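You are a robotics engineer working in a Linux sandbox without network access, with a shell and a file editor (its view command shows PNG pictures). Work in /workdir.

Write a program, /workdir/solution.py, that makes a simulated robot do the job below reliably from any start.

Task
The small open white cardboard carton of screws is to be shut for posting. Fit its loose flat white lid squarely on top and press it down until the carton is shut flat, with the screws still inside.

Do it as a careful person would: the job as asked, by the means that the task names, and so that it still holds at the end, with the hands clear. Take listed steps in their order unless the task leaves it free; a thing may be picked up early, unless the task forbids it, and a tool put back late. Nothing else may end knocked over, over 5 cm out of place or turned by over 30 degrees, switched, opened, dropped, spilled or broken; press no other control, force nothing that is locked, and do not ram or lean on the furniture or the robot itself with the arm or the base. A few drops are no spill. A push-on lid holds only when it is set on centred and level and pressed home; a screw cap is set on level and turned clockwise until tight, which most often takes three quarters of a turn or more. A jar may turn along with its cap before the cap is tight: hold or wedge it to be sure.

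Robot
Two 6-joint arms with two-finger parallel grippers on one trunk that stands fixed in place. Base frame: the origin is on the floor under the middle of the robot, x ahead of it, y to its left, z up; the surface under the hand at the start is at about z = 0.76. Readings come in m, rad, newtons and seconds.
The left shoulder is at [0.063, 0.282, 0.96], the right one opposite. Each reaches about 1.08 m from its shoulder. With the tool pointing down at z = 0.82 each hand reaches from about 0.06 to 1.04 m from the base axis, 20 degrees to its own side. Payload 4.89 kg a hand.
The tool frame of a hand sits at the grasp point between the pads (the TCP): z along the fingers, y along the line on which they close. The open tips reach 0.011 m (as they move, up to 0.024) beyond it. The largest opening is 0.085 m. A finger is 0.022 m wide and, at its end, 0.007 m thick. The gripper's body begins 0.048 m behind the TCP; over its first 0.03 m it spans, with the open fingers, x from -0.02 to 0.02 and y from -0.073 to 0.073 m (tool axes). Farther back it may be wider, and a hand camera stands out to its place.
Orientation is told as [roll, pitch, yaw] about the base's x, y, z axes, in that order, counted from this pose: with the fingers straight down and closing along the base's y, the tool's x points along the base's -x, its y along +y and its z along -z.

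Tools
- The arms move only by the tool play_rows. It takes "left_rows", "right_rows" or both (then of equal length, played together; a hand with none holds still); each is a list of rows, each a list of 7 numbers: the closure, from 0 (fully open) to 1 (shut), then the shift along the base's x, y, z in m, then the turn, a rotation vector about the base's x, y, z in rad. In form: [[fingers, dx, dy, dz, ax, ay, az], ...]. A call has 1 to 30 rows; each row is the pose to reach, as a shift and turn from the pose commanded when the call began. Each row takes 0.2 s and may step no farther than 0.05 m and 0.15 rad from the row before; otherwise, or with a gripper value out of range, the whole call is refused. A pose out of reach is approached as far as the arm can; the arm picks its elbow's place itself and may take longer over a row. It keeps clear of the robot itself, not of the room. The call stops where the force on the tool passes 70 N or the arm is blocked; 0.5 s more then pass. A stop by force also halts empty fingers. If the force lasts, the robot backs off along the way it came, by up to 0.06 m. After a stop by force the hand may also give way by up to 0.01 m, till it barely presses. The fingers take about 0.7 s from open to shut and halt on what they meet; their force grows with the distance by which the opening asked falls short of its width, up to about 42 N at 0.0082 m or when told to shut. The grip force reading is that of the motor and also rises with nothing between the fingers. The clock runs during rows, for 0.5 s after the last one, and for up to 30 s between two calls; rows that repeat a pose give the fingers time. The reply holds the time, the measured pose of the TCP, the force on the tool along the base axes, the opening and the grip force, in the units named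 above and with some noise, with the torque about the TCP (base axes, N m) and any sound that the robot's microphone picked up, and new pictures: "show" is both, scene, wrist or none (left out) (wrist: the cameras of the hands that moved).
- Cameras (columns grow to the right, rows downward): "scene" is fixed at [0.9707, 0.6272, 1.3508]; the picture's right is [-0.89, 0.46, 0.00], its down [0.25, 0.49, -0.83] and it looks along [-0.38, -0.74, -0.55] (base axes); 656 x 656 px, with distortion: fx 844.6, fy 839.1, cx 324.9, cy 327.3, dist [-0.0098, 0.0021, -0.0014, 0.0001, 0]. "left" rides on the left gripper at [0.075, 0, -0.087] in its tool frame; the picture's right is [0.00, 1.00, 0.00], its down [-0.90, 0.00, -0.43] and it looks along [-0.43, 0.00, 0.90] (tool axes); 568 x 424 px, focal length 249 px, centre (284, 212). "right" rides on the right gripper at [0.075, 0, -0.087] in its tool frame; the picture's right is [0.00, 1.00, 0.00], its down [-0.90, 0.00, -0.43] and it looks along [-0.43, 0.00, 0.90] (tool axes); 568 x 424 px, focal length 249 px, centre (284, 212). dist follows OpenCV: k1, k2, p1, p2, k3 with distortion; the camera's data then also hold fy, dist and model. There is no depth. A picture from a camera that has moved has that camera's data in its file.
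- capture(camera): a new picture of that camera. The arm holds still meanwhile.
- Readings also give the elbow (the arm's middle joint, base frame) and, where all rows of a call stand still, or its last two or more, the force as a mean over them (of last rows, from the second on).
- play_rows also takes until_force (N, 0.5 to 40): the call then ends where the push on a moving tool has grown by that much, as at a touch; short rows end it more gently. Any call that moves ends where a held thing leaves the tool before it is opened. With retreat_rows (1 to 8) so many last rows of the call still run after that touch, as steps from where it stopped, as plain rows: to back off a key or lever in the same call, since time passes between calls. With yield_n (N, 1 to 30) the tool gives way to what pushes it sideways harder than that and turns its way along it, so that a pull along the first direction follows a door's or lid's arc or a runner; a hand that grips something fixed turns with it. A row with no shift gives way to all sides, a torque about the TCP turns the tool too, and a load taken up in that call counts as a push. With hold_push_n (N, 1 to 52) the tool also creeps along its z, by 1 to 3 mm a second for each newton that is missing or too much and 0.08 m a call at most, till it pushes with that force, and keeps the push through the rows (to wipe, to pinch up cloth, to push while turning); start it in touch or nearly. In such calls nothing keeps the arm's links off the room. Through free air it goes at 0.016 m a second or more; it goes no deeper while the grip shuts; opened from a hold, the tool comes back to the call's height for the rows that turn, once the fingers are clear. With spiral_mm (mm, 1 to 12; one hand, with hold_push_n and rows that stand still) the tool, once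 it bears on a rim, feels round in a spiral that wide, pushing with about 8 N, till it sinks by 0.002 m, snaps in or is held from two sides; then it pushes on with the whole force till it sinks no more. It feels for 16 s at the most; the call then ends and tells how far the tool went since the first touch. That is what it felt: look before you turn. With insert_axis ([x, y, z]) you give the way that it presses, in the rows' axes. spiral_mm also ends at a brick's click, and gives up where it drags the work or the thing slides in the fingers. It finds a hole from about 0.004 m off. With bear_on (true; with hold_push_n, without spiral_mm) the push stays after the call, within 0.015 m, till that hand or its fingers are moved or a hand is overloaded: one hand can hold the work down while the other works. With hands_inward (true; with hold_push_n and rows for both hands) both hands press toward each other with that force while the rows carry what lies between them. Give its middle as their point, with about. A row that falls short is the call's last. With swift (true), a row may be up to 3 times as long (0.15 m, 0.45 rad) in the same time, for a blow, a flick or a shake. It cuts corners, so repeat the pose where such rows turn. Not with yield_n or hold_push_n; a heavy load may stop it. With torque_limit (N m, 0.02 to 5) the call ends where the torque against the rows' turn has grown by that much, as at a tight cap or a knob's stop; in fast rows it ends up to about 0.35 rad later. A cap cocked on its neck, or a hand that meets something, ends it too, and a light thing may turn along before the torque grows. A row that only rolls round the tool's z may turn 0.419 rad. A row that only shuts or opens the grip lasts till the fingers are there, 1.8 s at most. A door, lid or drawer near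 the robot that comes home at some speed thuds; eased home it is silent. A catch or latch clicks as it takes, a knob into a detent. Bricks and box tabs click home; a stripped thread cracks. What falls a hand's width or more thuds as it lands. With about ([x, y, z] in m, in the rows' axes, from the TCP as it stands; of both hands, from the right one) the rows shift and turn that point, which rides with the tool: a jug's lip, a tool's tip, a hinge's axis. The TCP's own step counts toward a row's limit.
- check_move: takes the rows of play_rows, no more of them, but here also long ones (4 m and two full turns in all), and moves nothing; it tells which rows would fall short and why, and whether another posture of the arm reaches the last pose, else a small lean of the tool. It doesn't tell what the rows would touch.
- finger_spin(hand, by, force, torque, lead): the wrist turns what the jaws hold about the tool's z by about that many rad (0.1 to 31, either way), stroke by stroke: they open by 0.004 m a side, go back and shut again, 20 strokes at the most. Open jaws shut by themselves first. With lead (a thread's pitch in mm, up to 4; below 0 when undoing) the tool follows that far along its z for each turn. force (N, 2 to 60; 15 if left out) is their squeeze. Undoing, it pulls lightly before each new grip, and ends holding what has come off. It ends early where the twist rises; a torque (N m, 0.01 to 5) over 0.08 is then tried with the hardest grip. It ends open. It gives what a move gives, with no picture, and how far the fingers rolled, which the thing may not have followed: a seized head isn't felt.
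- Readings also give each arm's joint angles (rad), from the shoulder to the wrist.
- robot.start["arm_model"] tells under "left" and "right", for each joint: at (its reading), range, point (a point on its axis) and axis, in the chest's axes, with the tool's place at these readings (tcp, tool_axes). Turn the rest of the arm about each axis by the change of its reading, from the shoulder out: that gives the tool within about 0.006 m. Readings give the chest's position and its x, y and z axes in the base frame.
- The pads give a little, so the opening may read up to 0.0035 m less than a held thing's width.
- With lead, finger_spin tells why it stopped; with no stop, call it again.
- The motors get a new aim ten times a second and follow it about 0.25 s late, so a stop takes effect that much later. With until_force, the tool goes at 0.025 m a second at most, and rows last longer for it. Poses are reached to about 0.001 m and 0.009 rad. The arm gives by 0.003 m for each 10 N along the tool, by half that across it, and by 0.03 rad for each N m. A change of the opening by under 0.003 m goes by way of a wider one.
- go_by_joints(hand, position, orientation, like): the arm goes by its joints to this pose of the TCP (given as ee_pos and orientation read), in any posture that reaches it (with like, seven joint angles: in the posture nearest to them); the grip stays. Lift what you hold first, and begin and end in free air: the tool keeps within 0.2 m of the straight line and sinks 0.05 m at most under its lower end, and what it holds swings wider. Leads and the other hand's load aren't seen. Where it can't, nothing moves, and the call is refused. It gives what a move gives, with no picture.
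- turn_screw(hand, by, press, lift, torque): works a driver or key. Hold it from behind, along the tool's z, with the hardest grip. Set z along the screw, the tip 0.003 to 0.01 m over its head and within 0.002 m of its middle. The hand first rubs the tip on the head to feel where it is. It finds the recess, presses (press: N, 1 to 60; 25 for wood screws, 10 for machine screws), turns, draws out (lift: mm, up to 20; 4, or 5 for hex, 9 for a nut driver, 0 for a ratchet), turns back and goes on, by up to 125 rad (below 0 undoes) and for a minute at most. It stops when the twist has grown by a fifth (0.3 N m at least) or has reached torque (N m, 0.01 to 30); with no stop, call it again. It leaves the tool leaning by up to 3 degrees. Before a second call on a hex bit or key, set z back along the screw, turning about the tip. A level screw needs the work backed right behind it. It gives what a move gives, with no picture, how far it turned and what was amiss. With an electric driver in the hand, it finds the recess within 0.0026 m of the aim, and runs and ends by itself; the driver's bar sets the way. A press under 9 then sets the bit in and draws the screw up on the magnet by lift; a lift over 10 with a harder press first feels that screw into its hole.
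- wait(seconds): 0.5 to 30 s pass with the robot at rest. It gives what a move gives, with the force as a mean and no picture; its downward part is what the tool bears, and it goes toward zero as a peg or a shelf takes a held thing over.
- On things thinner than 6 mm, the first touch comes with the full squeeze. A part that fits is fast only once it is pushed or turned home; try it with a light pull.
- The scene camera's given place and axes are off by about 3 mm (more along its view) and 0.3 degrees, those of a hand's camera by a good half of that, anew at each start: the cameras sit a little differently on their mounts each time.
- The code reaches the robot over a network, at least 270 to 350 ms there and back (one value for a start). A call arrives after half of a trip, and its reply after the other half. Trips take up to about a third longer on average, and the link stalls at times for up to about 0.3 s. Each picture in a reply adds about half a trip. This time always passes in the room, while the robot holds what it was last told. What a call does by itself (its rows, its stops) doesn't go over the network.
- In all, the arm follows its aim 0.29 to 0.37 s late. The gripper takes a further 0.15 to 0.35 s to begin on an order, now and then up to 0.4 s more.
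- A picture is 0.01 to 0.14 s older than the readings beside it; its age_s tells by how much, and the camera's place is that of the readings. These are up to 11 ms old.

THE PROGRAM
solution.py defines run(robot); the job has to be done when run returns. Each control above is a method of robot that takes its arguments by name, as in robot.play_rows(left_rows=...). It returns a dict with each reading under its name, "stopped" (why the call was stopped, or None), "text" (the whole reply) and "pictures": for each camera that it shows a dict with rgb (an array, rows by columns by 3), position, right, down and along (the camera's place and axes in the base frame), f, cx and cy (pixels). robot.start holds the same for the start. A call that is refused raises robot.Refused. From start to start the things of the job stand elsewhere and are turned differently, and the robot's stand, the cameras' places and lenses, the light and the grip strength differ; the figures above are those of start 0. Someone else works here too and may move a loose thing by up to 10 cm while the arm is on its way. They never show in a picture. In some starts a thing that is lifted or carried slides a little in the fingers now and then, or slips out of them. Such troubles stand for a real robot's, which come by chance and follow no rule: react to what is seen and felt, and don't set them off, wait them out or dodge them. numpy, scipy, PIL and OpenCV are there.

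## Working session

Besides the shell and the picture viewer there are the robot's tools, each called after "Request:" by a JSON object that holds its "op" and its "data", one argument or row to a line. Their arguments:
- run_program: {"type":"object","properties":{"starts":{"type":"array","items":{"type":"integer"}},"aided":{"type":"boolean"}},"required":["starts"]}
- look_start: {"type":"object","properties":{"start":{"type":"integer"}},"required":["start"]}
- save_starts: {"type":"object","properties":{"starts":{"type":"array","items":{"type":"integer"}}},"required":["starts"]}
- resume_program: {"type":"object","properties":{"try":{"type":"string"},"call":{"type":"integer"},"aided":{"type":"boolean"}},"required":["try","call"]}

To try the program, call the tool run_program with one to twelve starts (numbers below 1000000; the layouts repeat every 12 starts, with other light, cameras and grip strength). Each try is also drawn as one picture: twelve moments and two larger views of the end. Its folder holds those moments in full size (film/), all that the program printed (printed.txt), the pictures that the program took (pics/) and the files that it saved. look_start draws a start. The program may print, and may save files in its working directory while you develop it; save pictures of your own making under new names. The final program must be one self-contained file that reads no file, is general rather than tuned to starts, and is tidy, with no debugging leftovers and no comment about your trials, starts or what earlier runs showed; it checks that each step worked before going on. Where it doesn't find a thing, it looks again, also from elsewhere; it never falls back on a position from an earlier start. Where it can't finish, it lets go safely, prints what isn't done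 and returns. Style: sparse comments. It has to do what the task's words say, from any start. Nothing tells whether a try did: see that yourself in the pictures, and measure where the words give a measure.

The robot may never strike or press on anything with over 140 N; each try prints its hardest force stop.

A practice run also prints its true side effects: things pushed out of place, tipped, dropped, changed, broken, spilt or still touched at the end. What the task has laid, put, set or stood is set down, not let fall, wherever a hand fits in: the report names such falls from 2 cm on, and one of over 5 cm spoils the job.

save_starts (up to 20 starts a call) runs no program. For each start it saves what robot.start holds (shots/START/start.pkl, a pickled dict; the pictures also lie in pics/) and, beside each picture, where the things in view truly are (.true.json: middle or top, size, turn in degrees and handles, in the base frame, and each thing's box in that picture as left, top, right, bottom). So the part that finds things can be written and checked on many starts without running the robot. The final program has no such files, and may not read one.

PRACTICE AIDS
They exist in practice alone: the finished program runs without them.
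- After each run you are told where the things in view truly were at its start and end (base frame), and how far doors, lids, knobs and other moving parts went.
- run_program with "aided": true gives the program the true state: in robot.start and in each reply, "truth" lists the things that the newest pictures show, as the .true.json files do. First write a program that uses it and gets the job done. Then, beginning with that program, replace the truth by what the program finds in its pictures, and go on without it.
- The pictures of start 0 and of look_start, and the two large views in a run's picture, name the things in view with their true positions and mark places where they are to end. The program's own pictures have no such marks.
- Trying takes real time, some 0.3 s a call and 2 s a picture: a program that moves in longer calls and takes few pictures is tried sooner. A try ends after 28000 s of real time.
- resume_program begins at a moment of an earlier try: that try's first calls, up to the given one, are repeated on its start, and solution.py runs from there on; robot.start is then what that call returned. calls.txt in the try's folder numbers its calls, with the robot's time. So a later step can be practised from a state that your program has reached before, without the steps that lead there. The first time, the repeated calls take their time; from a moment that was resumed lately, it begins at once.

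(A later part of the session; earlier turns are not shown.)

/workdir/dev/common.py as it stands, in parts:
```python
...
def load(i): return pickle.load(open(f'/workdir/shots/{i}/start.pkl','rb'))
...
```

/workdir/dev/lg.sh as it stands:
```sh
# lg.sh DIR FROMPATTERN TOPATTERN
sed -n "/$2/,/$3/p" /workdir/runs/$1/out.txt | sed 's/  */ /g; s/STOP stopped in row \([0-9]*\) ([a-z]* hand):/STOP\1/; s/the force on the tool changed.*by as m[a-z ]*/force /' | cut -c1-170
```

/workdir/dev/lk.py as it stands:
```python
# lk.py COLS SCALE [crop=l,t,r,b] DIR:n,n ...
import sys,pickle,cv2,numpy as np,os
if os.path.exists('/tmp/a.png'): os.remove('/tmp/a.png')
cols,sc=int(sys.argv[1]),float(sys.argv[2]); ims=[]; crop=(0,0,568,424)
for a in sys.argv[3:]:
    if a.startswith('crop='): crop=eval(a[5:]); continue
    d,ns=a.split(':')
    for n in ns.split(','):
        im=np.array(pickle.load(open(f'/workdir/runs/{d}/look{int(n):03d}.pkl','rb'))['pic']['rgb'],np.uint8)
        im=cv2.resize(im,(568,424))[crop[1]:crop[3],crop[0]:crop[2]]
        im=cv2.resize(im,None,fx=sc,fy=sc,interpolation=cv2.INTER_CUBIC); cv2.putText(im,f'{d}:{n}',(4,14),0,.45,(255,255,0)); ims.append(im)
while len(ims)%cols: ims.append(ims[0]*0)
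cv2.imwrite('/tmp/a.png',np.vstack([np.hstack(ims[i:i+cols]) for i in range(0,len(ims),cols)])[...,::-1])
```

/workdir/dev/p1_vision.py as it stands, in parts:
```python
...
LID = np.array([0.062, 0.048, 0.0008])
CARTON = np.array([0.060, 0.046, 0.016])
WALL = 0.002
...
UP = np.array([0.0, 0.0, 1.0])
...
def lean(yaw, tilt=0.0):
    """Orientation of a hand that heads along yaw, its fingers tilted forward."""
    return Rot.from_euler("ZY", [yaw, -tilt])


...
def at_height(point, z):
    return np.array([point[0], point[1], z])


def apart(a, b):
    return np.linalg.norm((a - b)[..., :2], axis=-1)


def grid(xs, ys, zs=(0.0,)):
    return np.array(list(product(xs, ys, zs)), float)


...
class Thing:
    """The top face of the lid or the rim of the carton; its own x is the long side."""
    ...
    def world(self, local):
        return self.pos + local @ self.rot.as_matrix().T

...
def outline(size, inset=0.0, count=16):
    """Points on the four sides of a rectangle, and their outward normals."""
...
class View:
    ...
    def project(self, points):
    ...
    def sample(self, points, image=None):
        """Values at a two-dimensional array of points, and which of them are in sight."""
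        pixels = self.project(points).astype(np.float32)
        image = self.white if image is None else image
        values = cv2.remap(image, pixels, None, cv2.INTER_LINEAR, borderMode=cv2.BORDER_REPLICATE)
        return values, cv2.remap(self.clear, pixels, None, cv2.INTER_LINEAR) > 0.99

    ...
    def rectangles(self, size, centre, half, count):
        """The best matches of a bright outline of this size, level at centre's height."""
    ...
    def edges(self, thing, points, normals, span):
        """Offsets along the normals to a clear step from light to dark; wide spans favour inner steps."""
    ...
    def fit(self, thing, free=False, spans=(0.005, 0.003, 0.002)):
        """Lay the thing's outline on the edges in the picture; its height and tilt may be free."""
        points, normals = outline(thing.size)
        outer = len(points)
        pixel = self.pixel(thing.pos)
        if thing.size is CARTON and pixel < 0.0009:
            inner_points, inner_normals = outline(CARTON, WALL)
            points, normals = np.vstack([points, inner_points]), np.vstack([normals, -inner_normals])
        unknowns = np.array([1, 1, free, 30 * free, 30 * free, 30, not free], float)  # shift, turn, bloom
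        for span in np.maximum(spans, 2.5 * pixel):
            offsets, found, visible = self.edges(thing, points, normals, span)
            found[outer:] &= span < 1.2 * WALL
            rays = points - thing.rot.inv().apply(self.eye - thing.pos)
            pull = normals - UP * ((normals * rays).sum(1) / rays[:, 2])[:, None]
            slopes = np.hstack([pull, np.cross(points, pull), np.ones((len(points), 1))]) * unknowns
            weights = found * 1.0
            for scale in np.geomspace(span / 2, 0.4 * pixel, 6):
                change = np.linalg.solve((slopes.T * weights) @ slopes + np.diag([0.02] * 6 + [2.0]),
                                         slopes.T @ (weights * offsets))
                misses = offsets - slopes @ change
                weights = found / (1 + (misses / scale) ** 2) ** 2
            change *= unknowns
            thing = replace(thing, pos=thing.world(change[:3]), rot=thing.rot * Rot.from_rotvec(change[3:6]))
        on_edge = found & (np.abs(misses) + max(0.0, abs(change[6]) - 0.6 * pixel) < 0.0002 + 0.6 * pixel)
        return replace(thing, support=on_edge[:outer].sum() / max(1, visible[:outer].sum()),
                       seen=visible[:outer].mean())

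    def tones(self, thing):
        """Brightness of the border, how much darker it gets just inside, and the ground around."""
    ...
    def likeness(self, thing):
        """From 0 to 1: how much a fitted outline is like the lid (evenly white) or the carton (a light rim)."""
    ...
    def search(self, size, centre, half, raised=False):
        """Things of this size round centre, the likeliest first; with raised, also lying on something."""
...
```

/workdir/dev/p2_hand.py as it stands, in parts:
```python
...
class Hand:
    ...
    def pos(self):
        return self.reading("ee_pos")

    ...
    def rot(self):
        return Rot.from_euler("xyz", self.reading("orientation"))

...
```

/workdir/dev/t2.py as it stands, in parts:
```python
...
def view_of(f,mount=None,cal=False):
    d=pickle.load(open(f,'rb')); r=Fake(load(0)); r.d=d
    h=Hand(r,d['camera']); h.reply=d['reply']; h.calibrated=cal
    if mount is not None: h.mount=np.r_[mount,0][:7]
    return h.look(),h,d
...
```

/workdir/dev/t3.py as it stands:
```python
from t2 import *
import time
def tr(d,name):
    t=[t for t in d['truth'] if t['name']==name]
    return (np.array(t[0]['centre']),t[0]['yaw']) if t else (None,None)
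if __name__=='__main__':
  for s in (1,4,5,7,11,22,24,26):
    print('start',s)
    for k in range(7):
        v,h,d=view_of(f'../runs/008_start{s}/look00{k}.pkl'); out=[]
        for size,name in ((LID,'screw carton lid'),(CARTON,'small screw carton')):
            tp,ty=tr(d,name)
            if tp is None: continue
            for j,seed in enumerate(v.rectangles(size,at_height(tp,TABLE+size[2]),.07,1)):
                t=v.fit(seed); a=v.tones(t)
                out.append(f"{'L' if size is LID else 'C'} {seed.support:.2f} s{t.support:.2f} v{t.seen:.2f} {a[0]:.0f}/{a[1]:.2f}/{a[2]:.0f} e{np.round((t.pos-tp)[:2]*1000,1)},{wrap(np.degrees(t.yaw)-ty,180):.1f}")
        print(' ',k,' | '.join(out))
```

```bash
cd /workdir/dev; for s in 130 131; do bash lg.sh 017_start$s '^> fetch' '^> pinch' | grep -v '= search' | head -48 | cut -c1-140; echo; done
```

```text
> fetch
> shift <C 1.0368,-0.0284 r3.0 y174.2 t1.2 s0.89 v1.00> G(right h-6 t48 [-0.023 -0.022 0.015] w0.002) [0.8 0.08 0.776] 0.1013
 28 t51 r [ 0.8705 -0.0381 0.8797] [ -0.3 -48. -5.3] w 0.0182 g 0.0 F (-0.4 0.4 0.3) 
 29 t54 r [ 0.9162 -0.0383 0.8806] [ -0.3 -47.9 -5.3] w 0.0182 g 0.0 F (-0.4 0.0 -0.1) 
 30 t60 r [ 1.0119 -0.0493 0.8118] [ -0.3 -47.9 -5.3] w 0.0182 g 0.1 F (-0.1 -0.1 -0.2) 
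 31 t63 r [ 1.0119 -0.0477 0.7935] [ -0.2 -48. -5.4] w 0.0182 g 0.1 F (0.6 -0.3 2.4) 
 32 t64 r [ 1.0119 -0.0475 0.7928] [ -0.2 -47.9 -5.9] w 0.0022 g 31.4 F (0.4 -0.2 -1.1) 
 33 t66 r [ 1.0133 -0.0466 0.8121] [ -0.2 -47.9 -5.9] w 0.0022 g 30.7 F (0.9 -0.5 -0.6) 
 34 t78 r [0.778 0.058 0.81 ] [ 0.1 -47.9 -0.3] w 0.0022 g 32.1 F (0.8 0.4 -0.5) 
 = convey True
 35 t81 r [0.7776 0.0581 0.7927] [ 0.1 -47.9 -0.3] w 0.0022 g 31.6 F (0.2 0.2 0.9) STOP12 force 
 36 t83 r [0.7775 0.0588 0.793 ] [ 0.1 -47.9 0. ] w 0.014 g 0.0 F (-0.3 0.3 -0.4) 
< shift <C 0.8002,0.0808 r0.0 y174.2 t1.2 s0.89 v1.00>
< fetch None
> find LID <L 0.8399,-0.0797 r0.0 y90.2 t0.0 s1.00 v1.00>
 37 t86 r [0.7035 0.0577 0.8799] [ 0.1 -47.9 0. ] w 0.014 g 0.1 F (1.2 0.7 0.5) 
 38 t88 r [ 0.8397 -0.0799 0.8782] [0.1 0. 0.3] w 0.0853 g 0.0 F (0.8 0.7 -0.7) 
 39 look right C[0.808, 0.082, 0.768]y180.0 L[0.84, -0.08, 0.761]y-90.0
< find <L 0.8402,-0.0799 r0.0 y90.2 t0.0 s1.00 v1.00>
> find CARTON <C 0.8002,0.0808 r0.0 y174.2 t1.2 s0.89 v1.00>
 40 t91 r [0.7994 0.0815 0.8785] [ 0.1 -0.1 0.3] w 0.0853 g 0.0 F (0.8 0.1 -0.7) 
 41 look right C[0.808, 0.082, 0.768]y180.0 L[0.84, -0.08, 0.761]y-90.0
> confirm <C 0.8073,0.0822 r0.0 y-0.4 t0.0 s1.00 v1.00>
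 42 t93 r [0.8064 0.032 0.8795] [ 0.1 -0.1 0.3] w 0.0853 g 0.0 F (0.2 0.4 0.4) 
 43 look right C[0.808, 0.082, 0.768]y180.0 L[0.84, -0.08, 0.761]y-90.0
< confirm True
< find <C 0.8073,0.0822 r0.0 y-0.4 t0.0 s1.00 v1.00>
> fetch
> shift <C 0.8073,0.0822 r0.0 y-0.4 t0.0 s1.00 v1.00> G(right h-0 t0 [-0.012 -0.022 0.014] w0.002) [0.8 0.08 0.776] 0.0
 44 t96 r [0.7949 0.0608 0.8789] [ 0. -0.1 -0.2] w 0.0187 g 0.0 F (0.2 -0.4 0.4) 
 45 t100 r [0.7952 0.0608 0.8072] [ 0. -0.1 -0.2] w 0.0187 g 0.1 F (0.1 -0.4 0.3) 
 46 t103 r [0.795 0.0603 0.7894] [ 0. -0.1 -0.2] w 0.0187 g 0.0 F (0.2 0.3 0.2) 
 47 t105 r [0.795 0.0603 0.7894] [ 0. -0.1 -0.2] w 0.0021 g 31.6 F (-0.5 0.5 0.1) 
 48 t107 r [0.7944 0.0615 0.8068] [ 0. -0.1 -0.2] w 0.0021 g 31.3 F (-0.2 0.1 0.3) 
 49 t108 r [0.7887 0.0585 0.8072] [ 0. -0.1 -0.2] w 0.0021 g 31.4 F (0.7 0.9 0.2) 
 = convey True
 50 t112 r [0.7873 0.0587 0.7894] [ 0. -0.2 -0.2] w 0.0021 g 31.4 F (0.1 -0.5 2.0) STOP12 force 
 51 t113 r [0.7883 0.0586 0.7895] [ 0. -0.1 -0.2] w 0.0138 g 0.0 F (-0.4 -0.3 0.1) 
< shift <C 0.8004,0.0806 r0.0 y-0.4 t0.0 s1.00 v1.00>
< fetch None
> find LID <L 0.8402,-0.0799 r0.0 y90.2 t0.0 s1.00 v1.00>
 52 t116 r [0.787 0.0583 0.8813] [ 0. -0.2 -0.2] w 0.0138 g 0.1 F (-0.4 -0.4 -0.3) 
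 53 t118 r [ 0.8423 -0.0794 0.882 ] [ 0. -0.1 -0.2] w 0.0854 g 0.1 F (-0.4 -0.1 0.5) 
 54 look right C[0.801, 0.081, 0.768]y180.0 L[0.84, -0.08, 0.761]y-90.0
< find <L 0.8401,-0.0797 r0.0 y90.1 t0.0 s1.00 v1.00>
> find CARTON <C 0.8004,0.0806 r0.0 y-0.4 t0.0 s1.00 v1.00>
 55 t121 r [0.8008 0.0812 0.8816] [ 0. -0.1 -0.2] w 0.0854 g 0.0 F (0.2 1.1 -0.2) 
 56 look right C[0.801, 0.081, 0.768]y180.0 L[0.84, -0.08, 0.761]y-90.0

> fetch
> shift <C 0.9877,0.0281 r0.0 y117.2 t0.0 s0.97 v1.00> G(right h27 t48 [-0.016 0.029 0.015] w0.002) [0.8 0.02 0.776] -0.4739
 24 t40 r [0.8707 0.0021 0.8803] [ 0. -48.1 27. ] w 0.0185 g 0.2 F (0.4 -0.4 0.4) 
 25 t41 r [0.8753 0.0025 0.8798] [ 0. -48. 27.] w 0.0185 g 0.0 F (-0.3 0.0 0.6) 
 26 t47 r [0.9612 0.0473 0.809 ] [ 0. -48. 27.] w 0.0185 g 0.0 F (0.4 -0.7 -0.7) 
 27 t50 r [0.9613 0.0472 0.7912] [ 0. -48.1 27. ] w 0.0185 g 0.1 F (0.1 -0.5 0.0) 
 28 t52 r [0.9612 0.0472 0.7911] [ 0. -48. 27.] w 0.0003 g 26.6 F (0.1 0.5 -0.9) 
 29 t54 r [0.9612 0.0472 0.791 ] [ 0. -48. 27.] w 0.014 g 0.1 F (0.3 -0.5 -0.5) 
< shift <C 0.9884,0.0285 r0.0 y117.2 t0.0 s0.97 v1.00>
< fetch None
> find LID <L 0.7905,-0.0798 r0.0 y90.1 t0.0 s1.00 v1.00>
 30 t57 r [0.8701 0.0146 0.8802] [ 0. -48.1 27. ] w 0.014 g 0.0 F (-0.2 0.2 0.2) 
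 31 t60 r [ 0.7899 -0.0793 0.8814] [ 0. 0.1 -0.2] w 0.0849 g 0.0 F (-0.5 0.5 0.2) 
 32 look right C[0.97, -0.02, 0.768]y115.0 L[0.79, -0.08, 0.761]y-90.0
< find <L 0.7904,-0.0799 r0.0 y90.0 t0.0 s1.00 v1.00>
> find CARTON <C 0.9884,0.0285 r0.0 y117.2 t0.0 s0.97 v1.00>
 33 t62 r [0.8633 0.027 0.8807] [ -0.1 -22.6 -0.1] w 0.0849 g 0.1 F (-0.2 0.2 -0.1) 
 34 look right C[0.97, -0.02, 0.768]y115.0 L[0.79, -0.08, 0.761]y-90.0
 35 t65 r [ 0.8577 -0.0206 0.8808] [ 0. -20.1 -0.1] w 0.0849 g 0.1 F (-0.6 0.9 0.9) 
 36 look right C[0.97, -0.02, 0.768]y115.0 L[0.79, -0.08, 0.761]y-90.0
> confirm <C 0.9694,-0.0195 r0.0 y115.1 t0.0 s0.98 v1.00>
 37 t67 r [ 0.859 -0.0701 0.8797] [ 0. -20.1 -0.1] w 0.0849 g 0.1 F (-1.2 0.3 -0.3) 
 38 look right C[0.97, -0.02, 0.768]y115.0 L[0.79, -0.08, 0.761]y-90.0
< confirm True
< find <C 0.9694,-0.0195 r0.0 y115.1 t0.0 s0.98 v1.00>
> fetch
> shift <C 0.9694,-0.0195 r0.0 y115.1 t0.0 s0.98 v1.00> G(right h25 t48 [-0.016 0.029 0.015] w0.002) [0.8 0.02 0.776] -0.4388
 39 t70 r [ 0.8549 -0.0415 0.8798] [ 0. -48.1 24.9] w 0.0182 g 0.0 F (0.0 0.3 -0.2) 
 40 t76 r [9.414e-01 8.000e-04 8.094e-01] [ 0. -48. 24.8] w 0.0182 g 0.0 F (0.4 -0.5 -0.6) 
 41 t79 r [9.433e-01 2.000e-04 7.907e-01] [ 0.1 -48. 24.8] w 0.0182 g 0.1 F (0.2 -0.8 -1.0) 
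 42 t81 r [9.442e-01 8.000e-04 7.909e-01] [ 0. -48. 24.8] w 0.0022 g 28.8 F (-0.3 0.4 0.3) 
 43 t83 r [9.432e-01 9.000e-04 8.086e-01] [ 0.1 -48. 24.8] w 0.0022 g 29.3 F (0.1 0.7 -0.4) 
 44 t92 r [0.7839 0.0487 0.8082] [ 0.1 -47.7 0. ] w 0.0022 g 29.1 F (-0.5 -0.4 0.0) 
 = convey True
 45 t96 r [0.7847 0.0491 0.7908] [ 0.2 -48. -0.1] w 0.0022 g 29.8 F (-0.2 -0.2 1.3) STOP13 force 
 46 t97 r [0.7847 0.049 0.7908] [ 0.2 -48. 0. ] w 0.0142 g 0.1 F (1.0 -1.4 0.0) 
< shift <C 0.8004,0.0200 r0.0 y115.1 t0.0 s0.98 v1.00>
< fetch None
> find LID <L 0.7904,-0.0799 r0.0 y90.0 t0.0 s1.00 v1.00>
 47 t100 r [0.7091 0.0486 0.8791] [ 0.2 -48. -0.1] w 0.0142 g 0.1 F (-0.8 -0.3 -0.1) 
 48 t103 r [ 0.7897 -0.0807 0.8798] [ 0. -0.1 0.1] w 0.0855 g 0.0 F (-0.6 0.3 -0.5) 
 49 look right C[0.799, 0.02, 0.768]y90.0 L[0.79, -0.08, 0.761]y-90.0
< find <L 0.7905,-0.0801 r0.0 y90.1 t0.0 s1.00 v1.00>
> find CARTON <C 0.8004,0.0200 r0.0 y115.1 t0.0 s0.98 v1.00>
 50 t106 r [0.7995 0.0193 0.8771] [ 0. -0.2 0.1] w 0.0855 g 0.0 F (0.0 0.6 0.0) 
 51 look right C[0.799, 0.02, 0.768]y90.0 L[0.79, -0.08, 0.761]y-90.0
< find <C 0.7994,0.0200 r0.0 y90.1 t0.0 s1.00 v1.00>
> pinch 0
```

```bash
cd /workdir/dev; grep 'look\|search' ../runs/012_start1/out.txt | sed 's/  */ /g' | cut -c1-170 | sed -n '8,24p'; sed -n '/^> find CARTON/,/^> fetch/p' ../runs/017_start130/out.txt | head -12 | sed 's/  */ /g' | cut -c1-220; sed -n '/^> find CARTON/,/^> fetch/p' ../runs/017_start121/out.txt | head -8 | sed 's/  */ /g' | cut -c1-220
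```

```text
 = search ()
 13 look scene C[1.038, 0.028, 0.768]y-3.0
 = search ()
 15 look right C[1.038, 0.028, 0.768]y-3.0 L[0.84, -0.08, 0.761]y-90.0
 = search (<C 1.0368,0.0274 r0.0 y177.1 t0.0 s0.94 v1.00> <C 1.0035,0.1174 r0.0 y-5.4 t0.0 s0.94 v0.55> <C 1.0363,0.0933 r0.0 y174.4 t0.0 s0.76 v0.58>)
 17 look right C[1.038, 0.028, 0.768]y-3.0 L[0.84, -0.08, 0.761]y-90.0
 = search (<C 1.0364,0.0275 r0.0 y-2.6 t0.0 s0.94 v1.00> <C 1.0004,0.1181 r0.0 y174.2 t0.0 s0.75 v1.00>)
 19 look right C[1.038, 0.028, 0.768]y-3.0 L[0.84, -0.08, 0.761]y-90.0
 21 look right C[1.038, 0.028, 0.768]y-3.0 L[0.84, -0.08, 0.761]y-90.0
 = search (<L 0.8405,-0.0804 r0.0 y89.9 t0.0 s1.00 v1.00>)
 23 look right C[1.038, 0.028, 0.768]y-3.0 L[0.84, -0.08, 0.761]y-90.0
 = search (<C 1.0360,0.0274 r0.0 y-2.5 t0.0 s0.89 v1.00> <C 1.0007,0.1180 r0.0 y173.9 t0.0 s0.73 v1.00>)
 25 look right C[1.038, 0.028, 0.768]y-3.0 L[0.84, -0.08, 0.761]y-90.0
 36 look right C[1.095, -0.037, 0.768]y-7.0 L[0.84, -0.08, 0.761]y-90.0
 = search (<L 0.8408,-0.0806 r0.0 y90.1 t0.0 s1.00 v1.00>)
 38 look right C[1.095, -0.037, 0.768]y-7.0 L[0.84, -0.08, 0.761]y-90.0
 = search (<C 1.0061,0.1198 r-2.4 y173.4 t1.3 s0.77 v1.00> <C 0.9790,0.1040 r8.0 y86.9 t4.3 s0.77 v1.00> <C 1.0036,0.1183 r-0.1 y172.2 t3.0 s0.75 v1.00> <C 1.0012,0.1183 
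> find CARTON None
 = search (<C 1.0232,0.1278 r0.0 y174.1 t0.0 s0.77 v1.00>)
 14 t27 r [0.8683 0.1301 0.8783] [ 0. -27.8 -0.1] w 0.0854 g 0.0 F (-0.4 0.1 -0.6) 
 15 look right C[1.046, -0.029, 0.768]y174.0
 = search (<C 0.9775,0.1169 r11.4 y84.0 t2.1 s0.78 v1.00> <C 0.9736,0.1173 r11.1 y84.6 t5.1 s0.77 v1.00> <C 1.0002,0.1258 r0.0 y174.0 t0.0 s0.75 v1.00> <C 1.0170,0.1129 r11.4 y84.2 t0.6 s0.73 v1.00> <C 1.0360,0.1222 r0.0
 16 t30 r [0.8513 0.1181 0.8785] [ 0. -22.7 -0.1] w 0.0854 g 0.1 F (0.5 0.1 0.5) 
 17 look right C[1.046, -0.029, 0.768]y174.0 L[0.84, -0.08, 0.761]y-90.0
 = search (<C 0.9750,0.1154 r13.5 y83.7 t3.2 s0.78 v1.00> <C 0.9709,0.1157 r13.1 y84.6 t4.8 s0.77 v1.00> <C 1.0002,0.1252 r0.0 y174.4 t0.0 s0.72 v1.00>)
 18 t32 r [0.8624 0.116 0.8788] [ -0.1 -20.1 0. ] w 0.0854 g 0.1 F (0.0 0.2 -0.2) 
 19 look right C[1.046, -0.029, 0.768]y174.0
 = search (<C 0.9739,0.1152 r13.3 y84.9 t5.1 s0.77 v1.00> <C 0.9739,0.1152 r13.3 y84.9 t5.1 s0.77 v1.00> <C 1.0019,0.1250 r0.0 y174.2 t0.0 s0.75 v1.00> <C 1.0188,0.1109 r13.5 y84.4 t2.2 s0.72 v1.00>)
 20 t38 r [ 0.4995 -0.4205 1.0482] [ 0. 0. -0.1] w 0.0854 g 0.1 F (-0.7 0.3 0.0) 
> find CARTON None
 = search (<C 1.0303,0.0274 r0.0 y-2.5 t0.0 s1.00 v1.00> <C 1.0233,0.0340 r0.0 y87.0 t0.0 s0.73 v1.00>)
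 14 t26 r [0.8625 0.0287 0.879 ] [ -0.2 -30.1 0.3] w 0.0854 g 0.1 F (0.5 0.0 0.3) 
 15 look right C[1.038, 0.028, 0.768]y-3.0 L[0.84, -0.08, 0.761]y-90.0
 = search (<C 1.0286,0.0278 r3.4 y-2.6 t0.4 s0.91 v1.00> <C 1.0281,0.0279 r3.6 y177.4 t0.6 s0.86 v1.00> <C 1.0354,0.0278 r0.0 y177.5 t0.0 s0.84 v1.00> <C 0.9712,0.0999 r14.6 y82.3 t2.8 s0.78 v1.00> <C 1.0041,0.1194 r-1.8
> confirm <C 1.0286,0.0278 r3.4 y-2.6 t0.4 s0.91 v1.00>
 16 t28 r [ 0.8607 -0.022 0.8801] [ -0.2 -30.1 0.2] w 0.0854 g 0.0 F (-0.1 -0.5 -0.5) 
 17 look right C[1.038, 0.028, 0.768]y-3.0 L[0.84, -0.08, 0.761]y-90.0
```

```bash
cd /workdir/dev; sed -n '/^> find CARTON/,/^> fetch/p' ../runs/017_start130/out.txt | sed -n '13,24p' | sed 's/  */ /g' | cut -c1-200; python3 lk.py 2 2.2 crop=170,80,430,260 012_start1:38,17 017_start121:15 017_start130:25
```

```text
 21 look scene C[1.046, -0.029, 0.768]y174.0
 = search ()
 22 t43 r [0.8679 0.0024 0.8823] [ -0.3 -20. -0.1] w 0.0854 g 0.1 F (0.0 0.3 0.6) 
 23 look right C[1.046, -0.029, 0.768]y174.0 L[0.84, -0.08, 0.761]y-90.0
 = search (<C 1.0395,-0.0276 r2.6 y174.1 t0.5 s0.89 v1.00> <C 1.0395,-0.0276 r2.7 y174.1 t0.5 s0.88 v1.00> <C 1.0439,-0.0281 r0.0 y174.3 t0.0 s0.86 v1.00> <C 0.9810,0.1024 r9.5 y87.6 t5.5 s0.92 v0.78>
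 24 t45 r [ 0.8579 -0.0253 0.8804] [ 0.2 -33. -0.2] w 0.0854 g 0.0 F (-0.2 0.4 -0.5) 
 25 look right C[1.046, -0.029, 0.768]y174.0 L[0.84, -0.08, 0.761]y-90.0
 = search (<C 1.0368,-0.0284 r3.0 y174.2 t1.2 s0.89 v1.00> <C 1.0428,-0.0285 r0.0 y174.2 t0.0 s0.83 v1.00> <C 1.0370,-0.0284 r2.5 y174.2 t0.2 s0.88 v1.00> <C 0.9679,0.0908 r15.0 y82.0 t2.6 s0.80 v1.00
> confirm <C 1.0368,-0.0284 r3.0 y174.2 t1.2 s0.89 v1.00>
 26 t48 r [ 0.8699 -0.0745 0.8794] [ 0. -30.2 -0.1] w 0.0854 g 0.1 F (0.0 0.2 0.5) 
 27 look right C[1.046, -0.029, 0.768]y174.0 L[0.84, -0.08, 0.761]y-90.0
< confirm True
```

View /tmp/a.png

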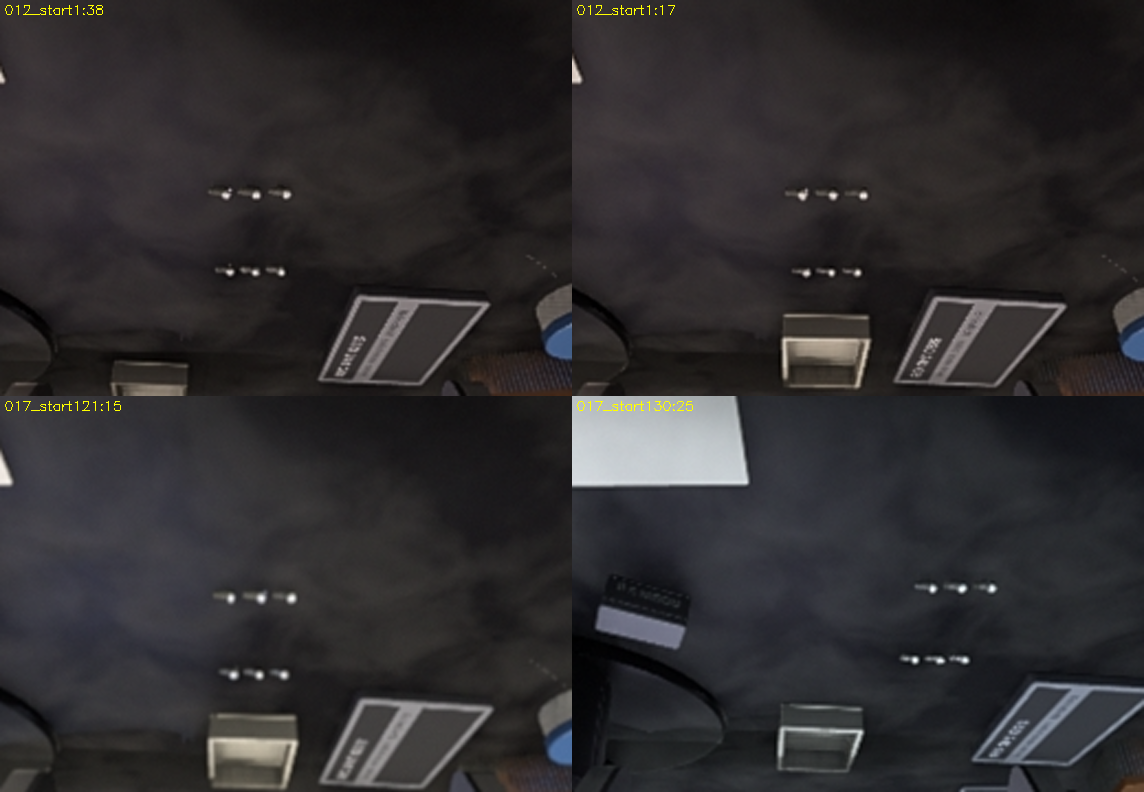

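```bash
cd /workdir/dev; cat t11.py; grep 'look right' ../runs/012_start1/out.txt | awk '{print $1, ($4 ~ /^C/ ? "C":"-")}' | tr '\n' ' '
```

```text
# all stored hand pictures: search results against truth
from t3 import *
import sys,glob
from multiprocessing import Pool
def one(f):
    d=pickle.load(open(f,'rb'))
    if d['camera']=='scene' or not d.get('truth'): return None
    v,h,d=view_of(f,d.get('mount') if d['camera']=='right' else None,d.get('mount') is not None)
    if h.pos[2]<.87: return None
    out=[]
    for size,name in ((LID,'screw carton lid'),(CARTON,'small screw carton')):
        tp,ty=tr(d,name); k='L' if size is LID else 'C'
        c=h.pos+h.rot.apply([0,0,-1])*(h.pos[2]-.76)/h.rot.apply([0,0,1])[2]*1.5
        hit=False
        for j,t in enumerate(v.search(size,c,.2,True)):
            ok=tp is not None and apart(t.pos,tp)<.02
            if ok and hit: continue
            if not ok and not(t.seen>.9 and t.support>.8): continue
            hit|=ok
            if ok and t.support>.9 and abs(t.pos[2]-tp[2]-size[2]/2)<.003 and j==0 and v.tones(t)[0]>140: continue
            out.append(f"{k}{'' if ok else '?'}{j} {t.pos.round(3)} t{np.degrees(t.tilt):.0f} s{t.support:.2f} v{t.seen:.2f} {[round(float(x),2) for x in v.tones(t)]}")
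        if 0 and np.abs(tp-c)[:2].max()<.15: out.append(f'{k} MISS {tp}')
    return f[8:]+' '+' | '.join(out) if out else None
if __name__=='__main__':
    fs=sorted(sum((glob.glob(f'../runs/{p}/look*.pkl') for p in sys.argv[1:]),[]))
    cv2.setNumThreads(1)
    with Pool(4) as p:
        for r in p.imap(one,fs):
            if r: print(r)
3 C 5 C 7 C 9 C 11 C 15 C 17 C 19 C 21 C 23 C 25 C 36 C 38 C 40 C 42 C 46 C 48 C 50 C 52 C 54 C 56 C 58 C 60 C 62 C 64 C 70 C 72 C 74 C 76 C 84 - 86 - 88 - 90 - 
```

```bash
cd /workdir/dev; cat t3.py | head -40; cat > t17.py <<'E'
from t3 import *
import glob
ims=[]
for f in sorted(glob.glob('../runs/012_start1/look0[3-7]*.pkl')):
    d=pickle.load(open(f,'rb'))
    if d['camera']!='right': continue
    v,h,d=view_of(f,d.get('mount'),True)
    tp,ty=tr(d,'small screw carton')
    if tp is None: continue
    t=Thing(CARTON,at_height(tp,.776),lean(np.radians(-7)))
    r=v.fit(t)
    if r.seen<.5: continue
    s=[x for x in v.search(CARTON,t.pos-[.06,0,0],.15,True) if apart(x.pos,tp)<.03]
    print(f[-7:-4],h.pos.round(2),(r.pos-t.pos).round(4),round(r.support,2),round(r.seen,2),np.round(v.tones(r),2),'|',[(round(x.support,2),(x.pos-t.pos).round(4)) for x in s[:1]],[round(x.support,2) for x in v.rectangles(CARTON,t.pos,.05,1)])
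    u=v.project(t.pos).astype(int); im=cv2.getRectSubPix(v.rgb,(70,50),(int(u[0]),int(u[1])))
    ims.append(cv2.resize(im,None,fx=4,fy=4,interpolation=cv2.INTER_CUBIC))
while len(ims)%4: ims.append(ims[0]*0)
cv2.imwrite('/tmp/a.png',np.vstack([np.hstack(ims[i:i+4]) for i in range(0,len(ims),4)])[...,::-1]*1.5)
E
python3 t17.py
```

```text
from t2 import *
import time
def tr(d,name):
    t=[t for t in d['truth'] if t['name']==name]
    return (np.array(t[0]['centre']),t[0]['yaw']) if t else (None,None)
if __name__=='__main__':
  for s in (1,4,5,7,11,22,24,26):
    print('start',s)
    for k in range(7):
        v,h,d=view_of(f'../runs/008_start{s}/look00{k}.pkl'); out=[]
        for size,name in ((LID,'screw carton lid'),(CARTON,'small screw carton')):
            tp,ty=tr(d,name)
            if tp is None: continue
            for j,seed in enumerate(v.rectangles(size,at_height(tp,TABLE+size[2]),.07,1)):
                t=v.fit(seed); a=v.tones(t)
                out.append(f"{'L' if size is LID else 'C'} {seed.support:.2f} s{t.support:.2f} v{t.seen:.2f} {a[0]:.0f}/{a[1]:.2f}/{a[2]:.0f} e{np.round((t.pos-tp)[:2]*1000,1)},{wrap(np.degrees(t.yaw)-ty,180):.1f}")
        print(' ',k,' | '.join(out))
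038 [0.87 0.03 0.88] [-0.0013 -0.      0.    ] 0.72 1.0 [84.48  0.5  34.24] | [(np.float64(0.78), array([-0.0025,  0.0001,  0.0007]))] [0.81]
046 [0.87 0.   0.88] [-0.0005 -0.0001  0.    ] 0.67 1.0 [83.76  0.66 20.16] | [(np.float64(0.88), array([-0.0038,  0.0003,  0.0015]))] [0.92]
052 [ 0.87 -0.12  0.88] [-0.001  -0.0008  0.    ] 0.73 0.88 [88.8   0.57 18.45] | [(np.float64(0.71), array([-0.001 , -0.0008,  0.    ]))] [0.8]
054 [ 0.86 -0.04  0.88] [-0.0014 -0.0005  0.    ] 0.7 1.0 [89.93  0.59 33.2 ] | [(np.float64(0.72), array([-0.0017, -0.0004,  0.    ]))] [0.73]
056 [ 0.86 -0.04  0.88] [-0.0003 -0.0004  0.    ] 0.59 1.0 [76.99  0.62 34.61] | [] [0.7][ WARN:0@1.346] global loadsave.cpp:1063 imwrite_ Unsupported depth image for selected encoder is fallbacked to CV_8U.
```

View /tmp/a.png

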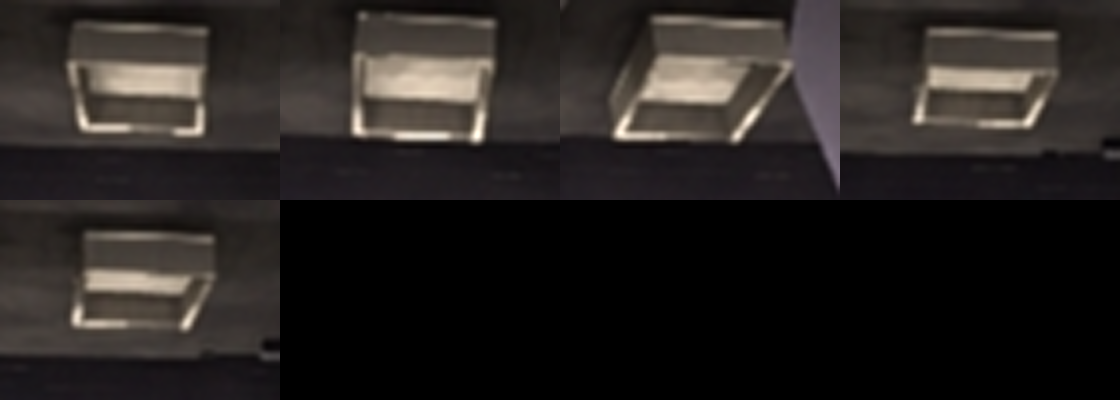

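```bash
cd /workdir/dev; cat t2.py | head -30; cat common.py | head -20; ls ../runs/01[2467]_*/look*.pkl | wc -l
```

```text
import sys,pickle,glob,warnings; warnings.simplefilter('ignore')
src=open('p1_vision.py').read()+open('p2_hand.py').read()
exec(src)
from common import load,OFF
class Fake:
    def __init__(s,start): s.start=start
    def capture(s,camera): return {'pictures':{camera:s.d['pic']}}
def view_of(f,mount=None,cal=False):
    d=pickle.load(open(f,'rb')); r=Fake(load(0)); r.d=d
    h=Hand(r,d['camera']); h.reply=d['reply']; h.calibrated=cal
    if mount is not None: h.mount=np.r_[mount,0][:7]
    return h.look(),h,d
def draw(v,things=()):
    im=np.clip(v.rgb,0,255).astype(np.uint8).copy()
    c,_=cv2.findContours((v.clear<.5).astype(np.uint8),cv2.RETR_LIST,cv2.CHAIN_APPROX_NONE); cv2.drawContours(im,c,-1,(255,0,255),1)
    for t in things:
        for p in v.project(t.world(outline(t.size)[0])): cv2.circle(im,tuple(np.round(p).astype(int).tolist()),0,(255,0,0) if t.size is LID else (0,160,0),-1)
    return im
if __name__=='__main__':
    ims=[]
    for s in (1,22):
      for k in (0,1,2,4,5,6):
        v,h,d=view_of(f'../runs/008_start{s}/look00{k}.pkl'); ims.append(draw(v))
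    cv2.imwrite('/tmp/a.png',np.vstack([np.hstack(ims[i:i+3]) for i in range(0,12,3)])[...,::-1])
    print(d['keys']); print([ (t['name'],t.get('centre')) for t in d['truth']] if d['truth'] else None)
import numpy as np, pickle, json, cv2
OFF={0:(0,0),1:(0,.05),2:(-.05,.05),3:(-.05,.05),4:(-.05,.05),5:(0,.1),6:(0,.05),7:(-.05,.05),8:(0,.05),9:(0,.05),10:(0,.05),11:(-.05,.05)}
def load(i): return pickle.load(open(f'/workdir/shots/{i}/start.pkl','rb'))
def ray(p,u,v):
    x=(u-p['cx'])/p['f']; y=(v-p['cy'])/p.get('fy',p['f'])
    d=np.array(p['right'])*x+np.array(p['down'])*y+np.array(p['along'])
    return np.array(p['position'],float), d/np.linalg.norm(d)
def tri(rays):
    A=np.zeros((3,3));b=np.zeros(3)
    for o,d in rays:
        M=np.eye(3)-np.outer(d,d);A+=M;b+=M@o
    x=np.linalg.solve(A,b)
    return x,[np.linalg.norm(np.cross(x-o,d)) for o,d in rays]
868
```

```bash
cd /workdir/dev; cp p1_vision.py p1_old.py; sed -i "s/^src=open('p1_vision.py')/import os\nsrc=open(os.environ.get('P1','p1_vision.py'))/" t2.py
cat > t18.py <<'E'
# true and false search hits over stored looks
from t3 import *
from multiprocessing import Pool
def one(f):
    d=pickle.load(open(f,'rb'))
    if d['camera']!='right' or not d.get('truth') or d.get('mount') is None or '121/look0' in f and d['call']>58: return []
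    v,h,d=view_of(f,d['mount'],True)
    if h.pos[2]<.87: return []
    out=[]
    for size,name in ((LID,'screw carton lid'),(CARTON,'small screw carton')):
        tp,ty=tr(d,name); lp,_=tr(d,'screw carton lid'); k='L' if size is LID else 'C'
        c=h.pos+h.rot.apply([0,0,-1])*(h.pos[2]-.76)/h.rot.apply([0,0,1])[2]*2.3
        hit=False
        if k=='C' and tp is not None and lp is not None and apart(tp,lp)<.06: continue
        for j,t in enumerate(v.search(size,c,.15,True)):
            ok=tp is not None and apart(t.pos,tp)<.02
            if ok and hit or t.seen<.9: continue
            hit|=ok
            out.append((k,ok,f[8:-4],t.support,apart(t.pos,v.eye),apart(t.pos,tp)*1000 if ok else 0,j,t.pos.round(3),round(np.degrees(t.tilt))))
        if not hit and tp is not None and np.abs(tp-c)[:2].max()<.1: out.append((k,True,f[8:-4],0,apart(tp,v.eye),0,9,tp,0))
    return out
if __name__=='__main__':
    fs=sorted(glob.glob('../runs/01[27]_*/look*.pkl')+glob.glob('../runs/01[89]_*/look*.pkl')+glob.glob('../runs/02*/look*.pkl'))+sorted(glob.glob('../runs/01[46]_*/look*.pkl'))[::5]
    cv2.setNumThreads(1)
    with Pool(2) as p: R=sum(p.map(one,fs),[])
    for k in 'LC':
        for lo,hi in((0,.15),(.15,.25),(.25,.31),(.31,1)):
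            r=[x for x in R if x[0]==k and x[1] and lo<=x[4]<hi]
            if r: print(k,lo,len(r),'supp',np.percentile([x[3] for x in r],[0,10,50]).round(2),'err',np.percentile([x[5] for x in r],[50,90,100]).round(1),'notfirst',sum(x[6]>0 for x in r))
        print(' worst',[(x[2],round(float(x[3]),2)) for x in sorted((x for x in R if x[0]==k and x[1]),key=lambda x:x[3])[:5]])
        r=sorted((x for x in R if x[0]==k and not x[1]),key=lambda x:-x[3])
        print(' false',len(r),sum(x[3]>.8 for x in r),[f'{x[2]} {x[3]:.2f} {x[7]} t{x[8]}' for x in r[:5]])
E
python3 - <<'E'
s=open('/workdir/dev/p1_vision.py').read()
s=s.replace('''            offsets, found, visible = self.edges(thing, points, normals, span)
            found[outer:] &= span < 1.2 * WALL
            rays = points - thing.rot.inv().apply(self.eye - thing.pos)
            pull = normals - UP * ((normals * rays).sum(1) / rays[:, 2])[:, None]
            slopes = np.hstack([pull, np.cross(points, pull), np.ones((len(points), 1))]) * unknowns
''','''            rays = points - thing.rot.inv().apply(self.eye - thing.pos)
            across = normals - UP * ((normals * rays).sum(1) / rays[:, 2])[:, None]  # square to the line of sight
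            across /= np.linalg.norm(across, axis=1, keepdims=True)
            offsets, found, visible = self.edges(thing, points, across, span)
            found[outer:] &= span < 1.2 * WALL
            slopes = np.hstack([across, np.cross(points, across), np.ones((len(points), 1))]) * unknowns
''')
open('/workdir/dev/p1_vision.py','w').write(s)
E
time P1=p1_old.py python3 t18.py; python3 t18.py
```

```text
L 0 148 supp [0.   0.96 1.  ] err [0.6 1.1 3.1] notfirst 4
L 0.15 31 supp [0.92 0.98 1.  ] err [0.6 1.2 1.7] notfirst 0
L 0.25 2 supp [0.91 0.91 0.91] err [1.2 1.2 1.2] notfirst 0
 worst [('012_start1/look070', 0.0), ('014_start2/look299', 0.0), ('014_start3/look201', 0.0), ('016_start2/look076', 0.0), ('017_start130/look109', 0.91)]
 false 8 4 ['012_start1/look090 0.83 [ 0.63  -0.323  0.758] t15', '012_start1/look090 0.83 [ 0.63  -0.323  0.758] t15', '012_start1/look090 0.81 [ 0.63  -0.323  0.758] t15', '012_start11/look073 0.81 [1.004 0.039 0.761] t0', '012_start1/look090 0.75 [ 0.623 -0.313  0.777] t0']
C 0 82 supp [0.   0.99 1.  ] err [ 0.7  1.3 13. ] notfirst 1
C 0.15 38 supp [0.75 0.89 0.98] err [ 1.5 13.2 18.9] notfirst 0
C 0.25 13 supp [0.   0.   0.91] err [ 2.2  9.3 11.5] notfirst 3
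C 0.31 3 supp [0.   0.15 0.77] err [ 3.  10.9 12.9] notfirst 2
 worst [('012_start1/look056', 0.0), ('017_start131/look015', 0.0), ('017_start131/look017', 0.0), ('017_start131/look019', 0.0), ('014_start3/look371', 0.0)]
 false 94 6 ['017_start127/look015 0.94 [1.087 0.105 0.776] t0', '014_start3/look288 0.89 [ 0.774 -0.141  0.8  ] t11', '014_start3/look288 0.89 [ 0.774 -0.141  0.8  ] t11', '012_start11/look019 0.86 [1.085 0.104 0.776] t0', '017_start131/look032 0.81 [ 0.931 -0.027  0.798] t3']
L 0 148 supp [0.   0.95 1.  ] err [0.6 1.1 3.1] notfirst 4
L 0.15 31 supp [0.94 1.   1.  ] err [0.6 1.2 1.6] notfirst 0
L 0.25 2 supp [1. 1. 1.] err [1.2 1.2 1.2] notfirst 0
 worst [('012_start1/look070', 0.0), ('014_start2/look299', 0.0), ('014_start3/look201', 0.0), ('016_start2/look076', 0.0), ('014_start2/look055', 0.92)]
 false 20 10 ['012_start1/look062 0.91 [1.162 0.109 0.762] t16', '012_start1/look090 0.86 [ 0.63  -0.323  0.758] t15', '016_start3/look110 0.86 [1.11  0.109 0.763] t16', '017_start126/look015 0.84 [0.87  0.115 0.761] t0', '017_start130/look015 0.84 [1.155 0.111 0.764] t17']
C 0 80 supp [0. 1. 1.] err [ 0.7  1.3 12.7] notfirst 1
C 0.15 41 supp [0.75 0.94 1.  ] err [ 1.4  7.1 13.4] notfirst 2
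C 0.25 13 supp [0. 0. 1.] err [1.8 2.1 3. ] notfirst 3
C 0.31 4 supp [0.   0.27 0.91] err [0.3 0.8 0.9] notfirst 2
 worst [('012_start1/look056', 0.0), ('017_start131/look015', 0.0), ('017_start131/look017', 0.0), ('017_start131/look019', 0.0), ('014_start3/look371', 0.0)]
 false 86 6 ['012_start11/look019 1.00 [1.086 0.104 0.776] t0', '017_start127/look015 1.00 [1.086 0.105 0.776] t0', '014_start3/look288 0.88 [ 0.774 -0.141  0.8  ] t11', '014_start3/look288 0.88 [ 0.774 -0.141  0.8  ] t11', '017_start131/look021 0.83 [0.956 0.119 0.776] t0']
real	0m36.013s
user	1m6.909s
sys	0m2.867s
```

```bash
cd /workdir/dev; cat > t19.py <<'E'
from t3 import *
ims=[]
for a in sys.argv[1:]:
    dn,n,k=a.split(':'); f=f'../runs/{dn}/look{int(n):03d}.pkl'; d=pickle.load(open(f,'rb'))
    v,h,d=view_of(f,d['mount'],True); size=LID if k=='L' else CARTON
    c=h.pos+h.rot.apply([0,0,-1])*(h.pos[2]-.76)/h.rot.apply([0,0,1])[2]*2.3
    ts=v.search(size,c,.15,True)[:2]
    print(a,tr(d,'small screw carton'),[(t.pos.round(3),round(float(t.support),2),np.round(v.tones(t),2).tolist(),round(float(v.likeness(t)),2)) for t in ts])
    u=v.project(ts[0].pos if ts else c).clip([95,70],[473,354]).astype(int)
    im=cv2.resize(v.rgb[u[1]-70:u[1]+70,u[0]-95:u[0]+95],None,fx=2,fy=2,interpolation=cv2.INTER_CUBIC).clip(0,255).astype(np.uint8)
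    for t in ts:
        for p in v.project(t.world(outline(t.size)[0])): cv2.circle(im,tuple(np.round((p-u+[95.25,70.25])*2).astype(int).tolist()),0,(255,0,0),-1)
    ims.append(im)
while len(ims)%3: ims.append(ims[0]*0)
cv2.imwrite('/tmp/a.png',np.vstack([np.hstack(ims[i:i+3]) for i in range(0,len(ims),3)])[...,::-1])
E
python3 t19.py 012_start11:19:C 017_start127:15:C 017_start131:17:C 017_start131:21:C 017_start126:15:L 012_start1:62:L
```

```text
012_start11:19:C (array([0.989, 0.028, 0.768]), 117.0) [(array([0.988, 0.027, 0.776]), 0.95, [210.89999389648438, 0.44999998807907104, 31.290000915527344], 0.95), (array([0.955, 0.119, 0.776]), 0.82, [163.91000366210938, 0.4699999988079071, 43.90999984741211], 0.73)]
017_start127:15:C (array([0.956, 0.036, 0.768]), -88.0) [(array([0.955, 0.036, 0.776]), 1.0, [188.6300048828125, 0.4099999964237213, 25.139999389648438], 1.0), (array([0.948, 0.042, 0.776]), 0.72, [167.3699951171875, 0.5799999833106995, 25.56999969482422], 0.72)]
017_start131:17:C (array([0.989, 0.028, 0.768]), 117.0) [(array([0.932, 0.115, 0.789]), 0.78, [165.80999755859375, 0.4300000071525574, 33.9900016784668], 0.78), (array([0.963, 0.124, 0.773]), 0.75, [166.5399932861328, 0.41999998688697815, 38.56999969482422], 0.75)]
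017_start131:21:C (array([0.989, 0.028, 0.768]), 117.0) [(array([0.988, 0.028, 0.776]), 0.98, [166.3699951171875, 0.4300000071525574, 24.81999969482422], 0.98), (array([0.956, 0.119, 0.776]), 0.83, [140.6300048828125, 0.44999998807907104, 31.969999313354492], 0.7)]
017_start126:15:L (array([0.871, 0.114, 0.768]), 97.0) [(array([0.87 , 0.115, 0.761]), 0.84, [130.14999389648438, 0.8899999856948853, 47.209999084472656], 0.73)]
012_start1:62:L (array([ 1.095, -0.037,  0.768]), -7.0) [(array([1.162, 0.109, 0.762]), 0.91, [122.91000366210938, 0.9900000095367432, 49.65999984741211], 0.74)]
```

View /tmp/a.png

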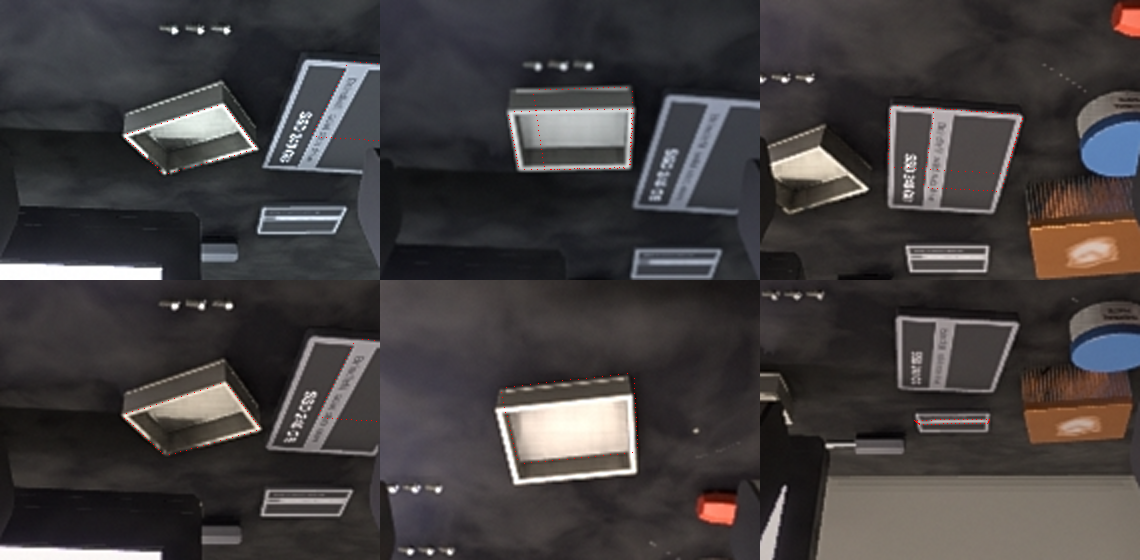

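```bash
cd /workdir/dev; cat > t20.py <<'E'
from t3 import *
from multiprocessing import Pool
def one(f):
    d=pickle.load(open(f,'rb'))
    if d['camera']!='right' or not d.get('truth') or d.get('mount') is None or '121/look0' in f and d['call']>58: return []
    v,h,d=view_of(f,d['mount'],True)
    if h.pos[2]<.87: return []
    out=[]; c=h.pos+h.rot.apply([0,0,-1])*(h.pos[2]-.76)/h.rot.apply([0,0,1])[2]*2.3
    tp,_=tr(d,'screw carton lid'); cp,_=tr(d,'small screw carton'); hit=False
    for t in v.search(LID,c,.15,True):
        ok=tp is not None and apart(t.pos,tp)<.02
        if ok and hit or t.seen<.9: continue
        hit|=ok
        vals,s=v.sample(t.world(grid(np.linspace(-.028,.028,15),np.linspace(-.021,.021,11)))[None]); vals=vals[s]
        out.append((ok,f[8:-4],v.tones(t)[0],np.percentile(vals,15)/np.percentile(vals,85),t.support))
    for t in v.search(CARTON,c,.15,True)[:1]:
        if cp is not None and .004<apart(t.pos,cp)<.02 and (tp is None or apart(tp,cp)>.06): print('cerr',f[8:-4],(t.pos-cp).round(4),round(t.support,2),round(t.seen,2),round(t.tilt,2))
    return out
if __name__=='__main__':
    fs=sorted(glob.glob('../runs/01[27]_*/look*.pkl'))+sorted(glob.glob('../runs/01[46]_*/look*.pkl'))[::5]
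    cv2.setNumThreads(1)
    with Pool(2) as p: R=sum(p.map(one,fs),[])
    T=[x for x in R if x[0]]
    print([(x[1],round(x[2])) for x in sorted(T,key=lambda x:x[2])[:6]]); print([(x[1],round(float(x[3]),2)) for x in sorted(T,key=lambda x:x[3])[:8]])
    print([(x[1],round(x[2]),round(float(x[3]),2),round(float(x[4]),2)) for x in R if not x[0] and x[4]>.8])
E
python3 t20.py
```

```text
cerr 017_start124/look064 [0.0062 0.0041 0.008 ] 0.8 0.55 0.0
cerr 014_start3/look246 [0.0053 0.0062 0.0102] 0.86 1.0 0.27
cerr 012_start6/look032 [-0.0004 -0.0097  0.0124] 0.94 1.0 0.19
cerr 017_start125/look046 [ 0.003  -0.0123  0.0092] 0.94 1.0 0.12
cerr 017_start125/look063 [ 0.0016 -0.007   0.0082] 0.88 1.0 0.27
[('014_start2/look175', 148), ('014_start2/look115', 149), ('014_start2/look213', 149), ('016_start2/look037', 150), ('012_start1/look052', 157), ('017_start129/look047', 157)]
[('017_start130/look109', 0.37), ('017_start130/look111', 0.38), ('017_start122/look104', 0.6), ('017_start126/look052', 0.6), ('016_start2/look479', 0.61), ('014_start2/look036', 0.62), ('016_start2/look172', 0.63), ('017_start130/look082', 0.63)]
[('012_start1/look062', 123, 0.79, 0.91), ('012_start1/look090', 161, 0.75, 0.86), ('012_start1/look090', 161, 0.75, 0.81), ('012_start1/look090', 161, 0.75, 0.81), ('017_start126/look015', 130, 0.44, 0.84), ('017_start130/look015', 134, 0.78, 0.84), ('017_start130/look015', 133, 0.76, 0.84), ('016_start3/look110', 126, 0.77, 0.86), ('016_start3/look110', 125, 0.77, 0.81), ('016_start3/look110', 123, 0.77, 0.81)]
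```

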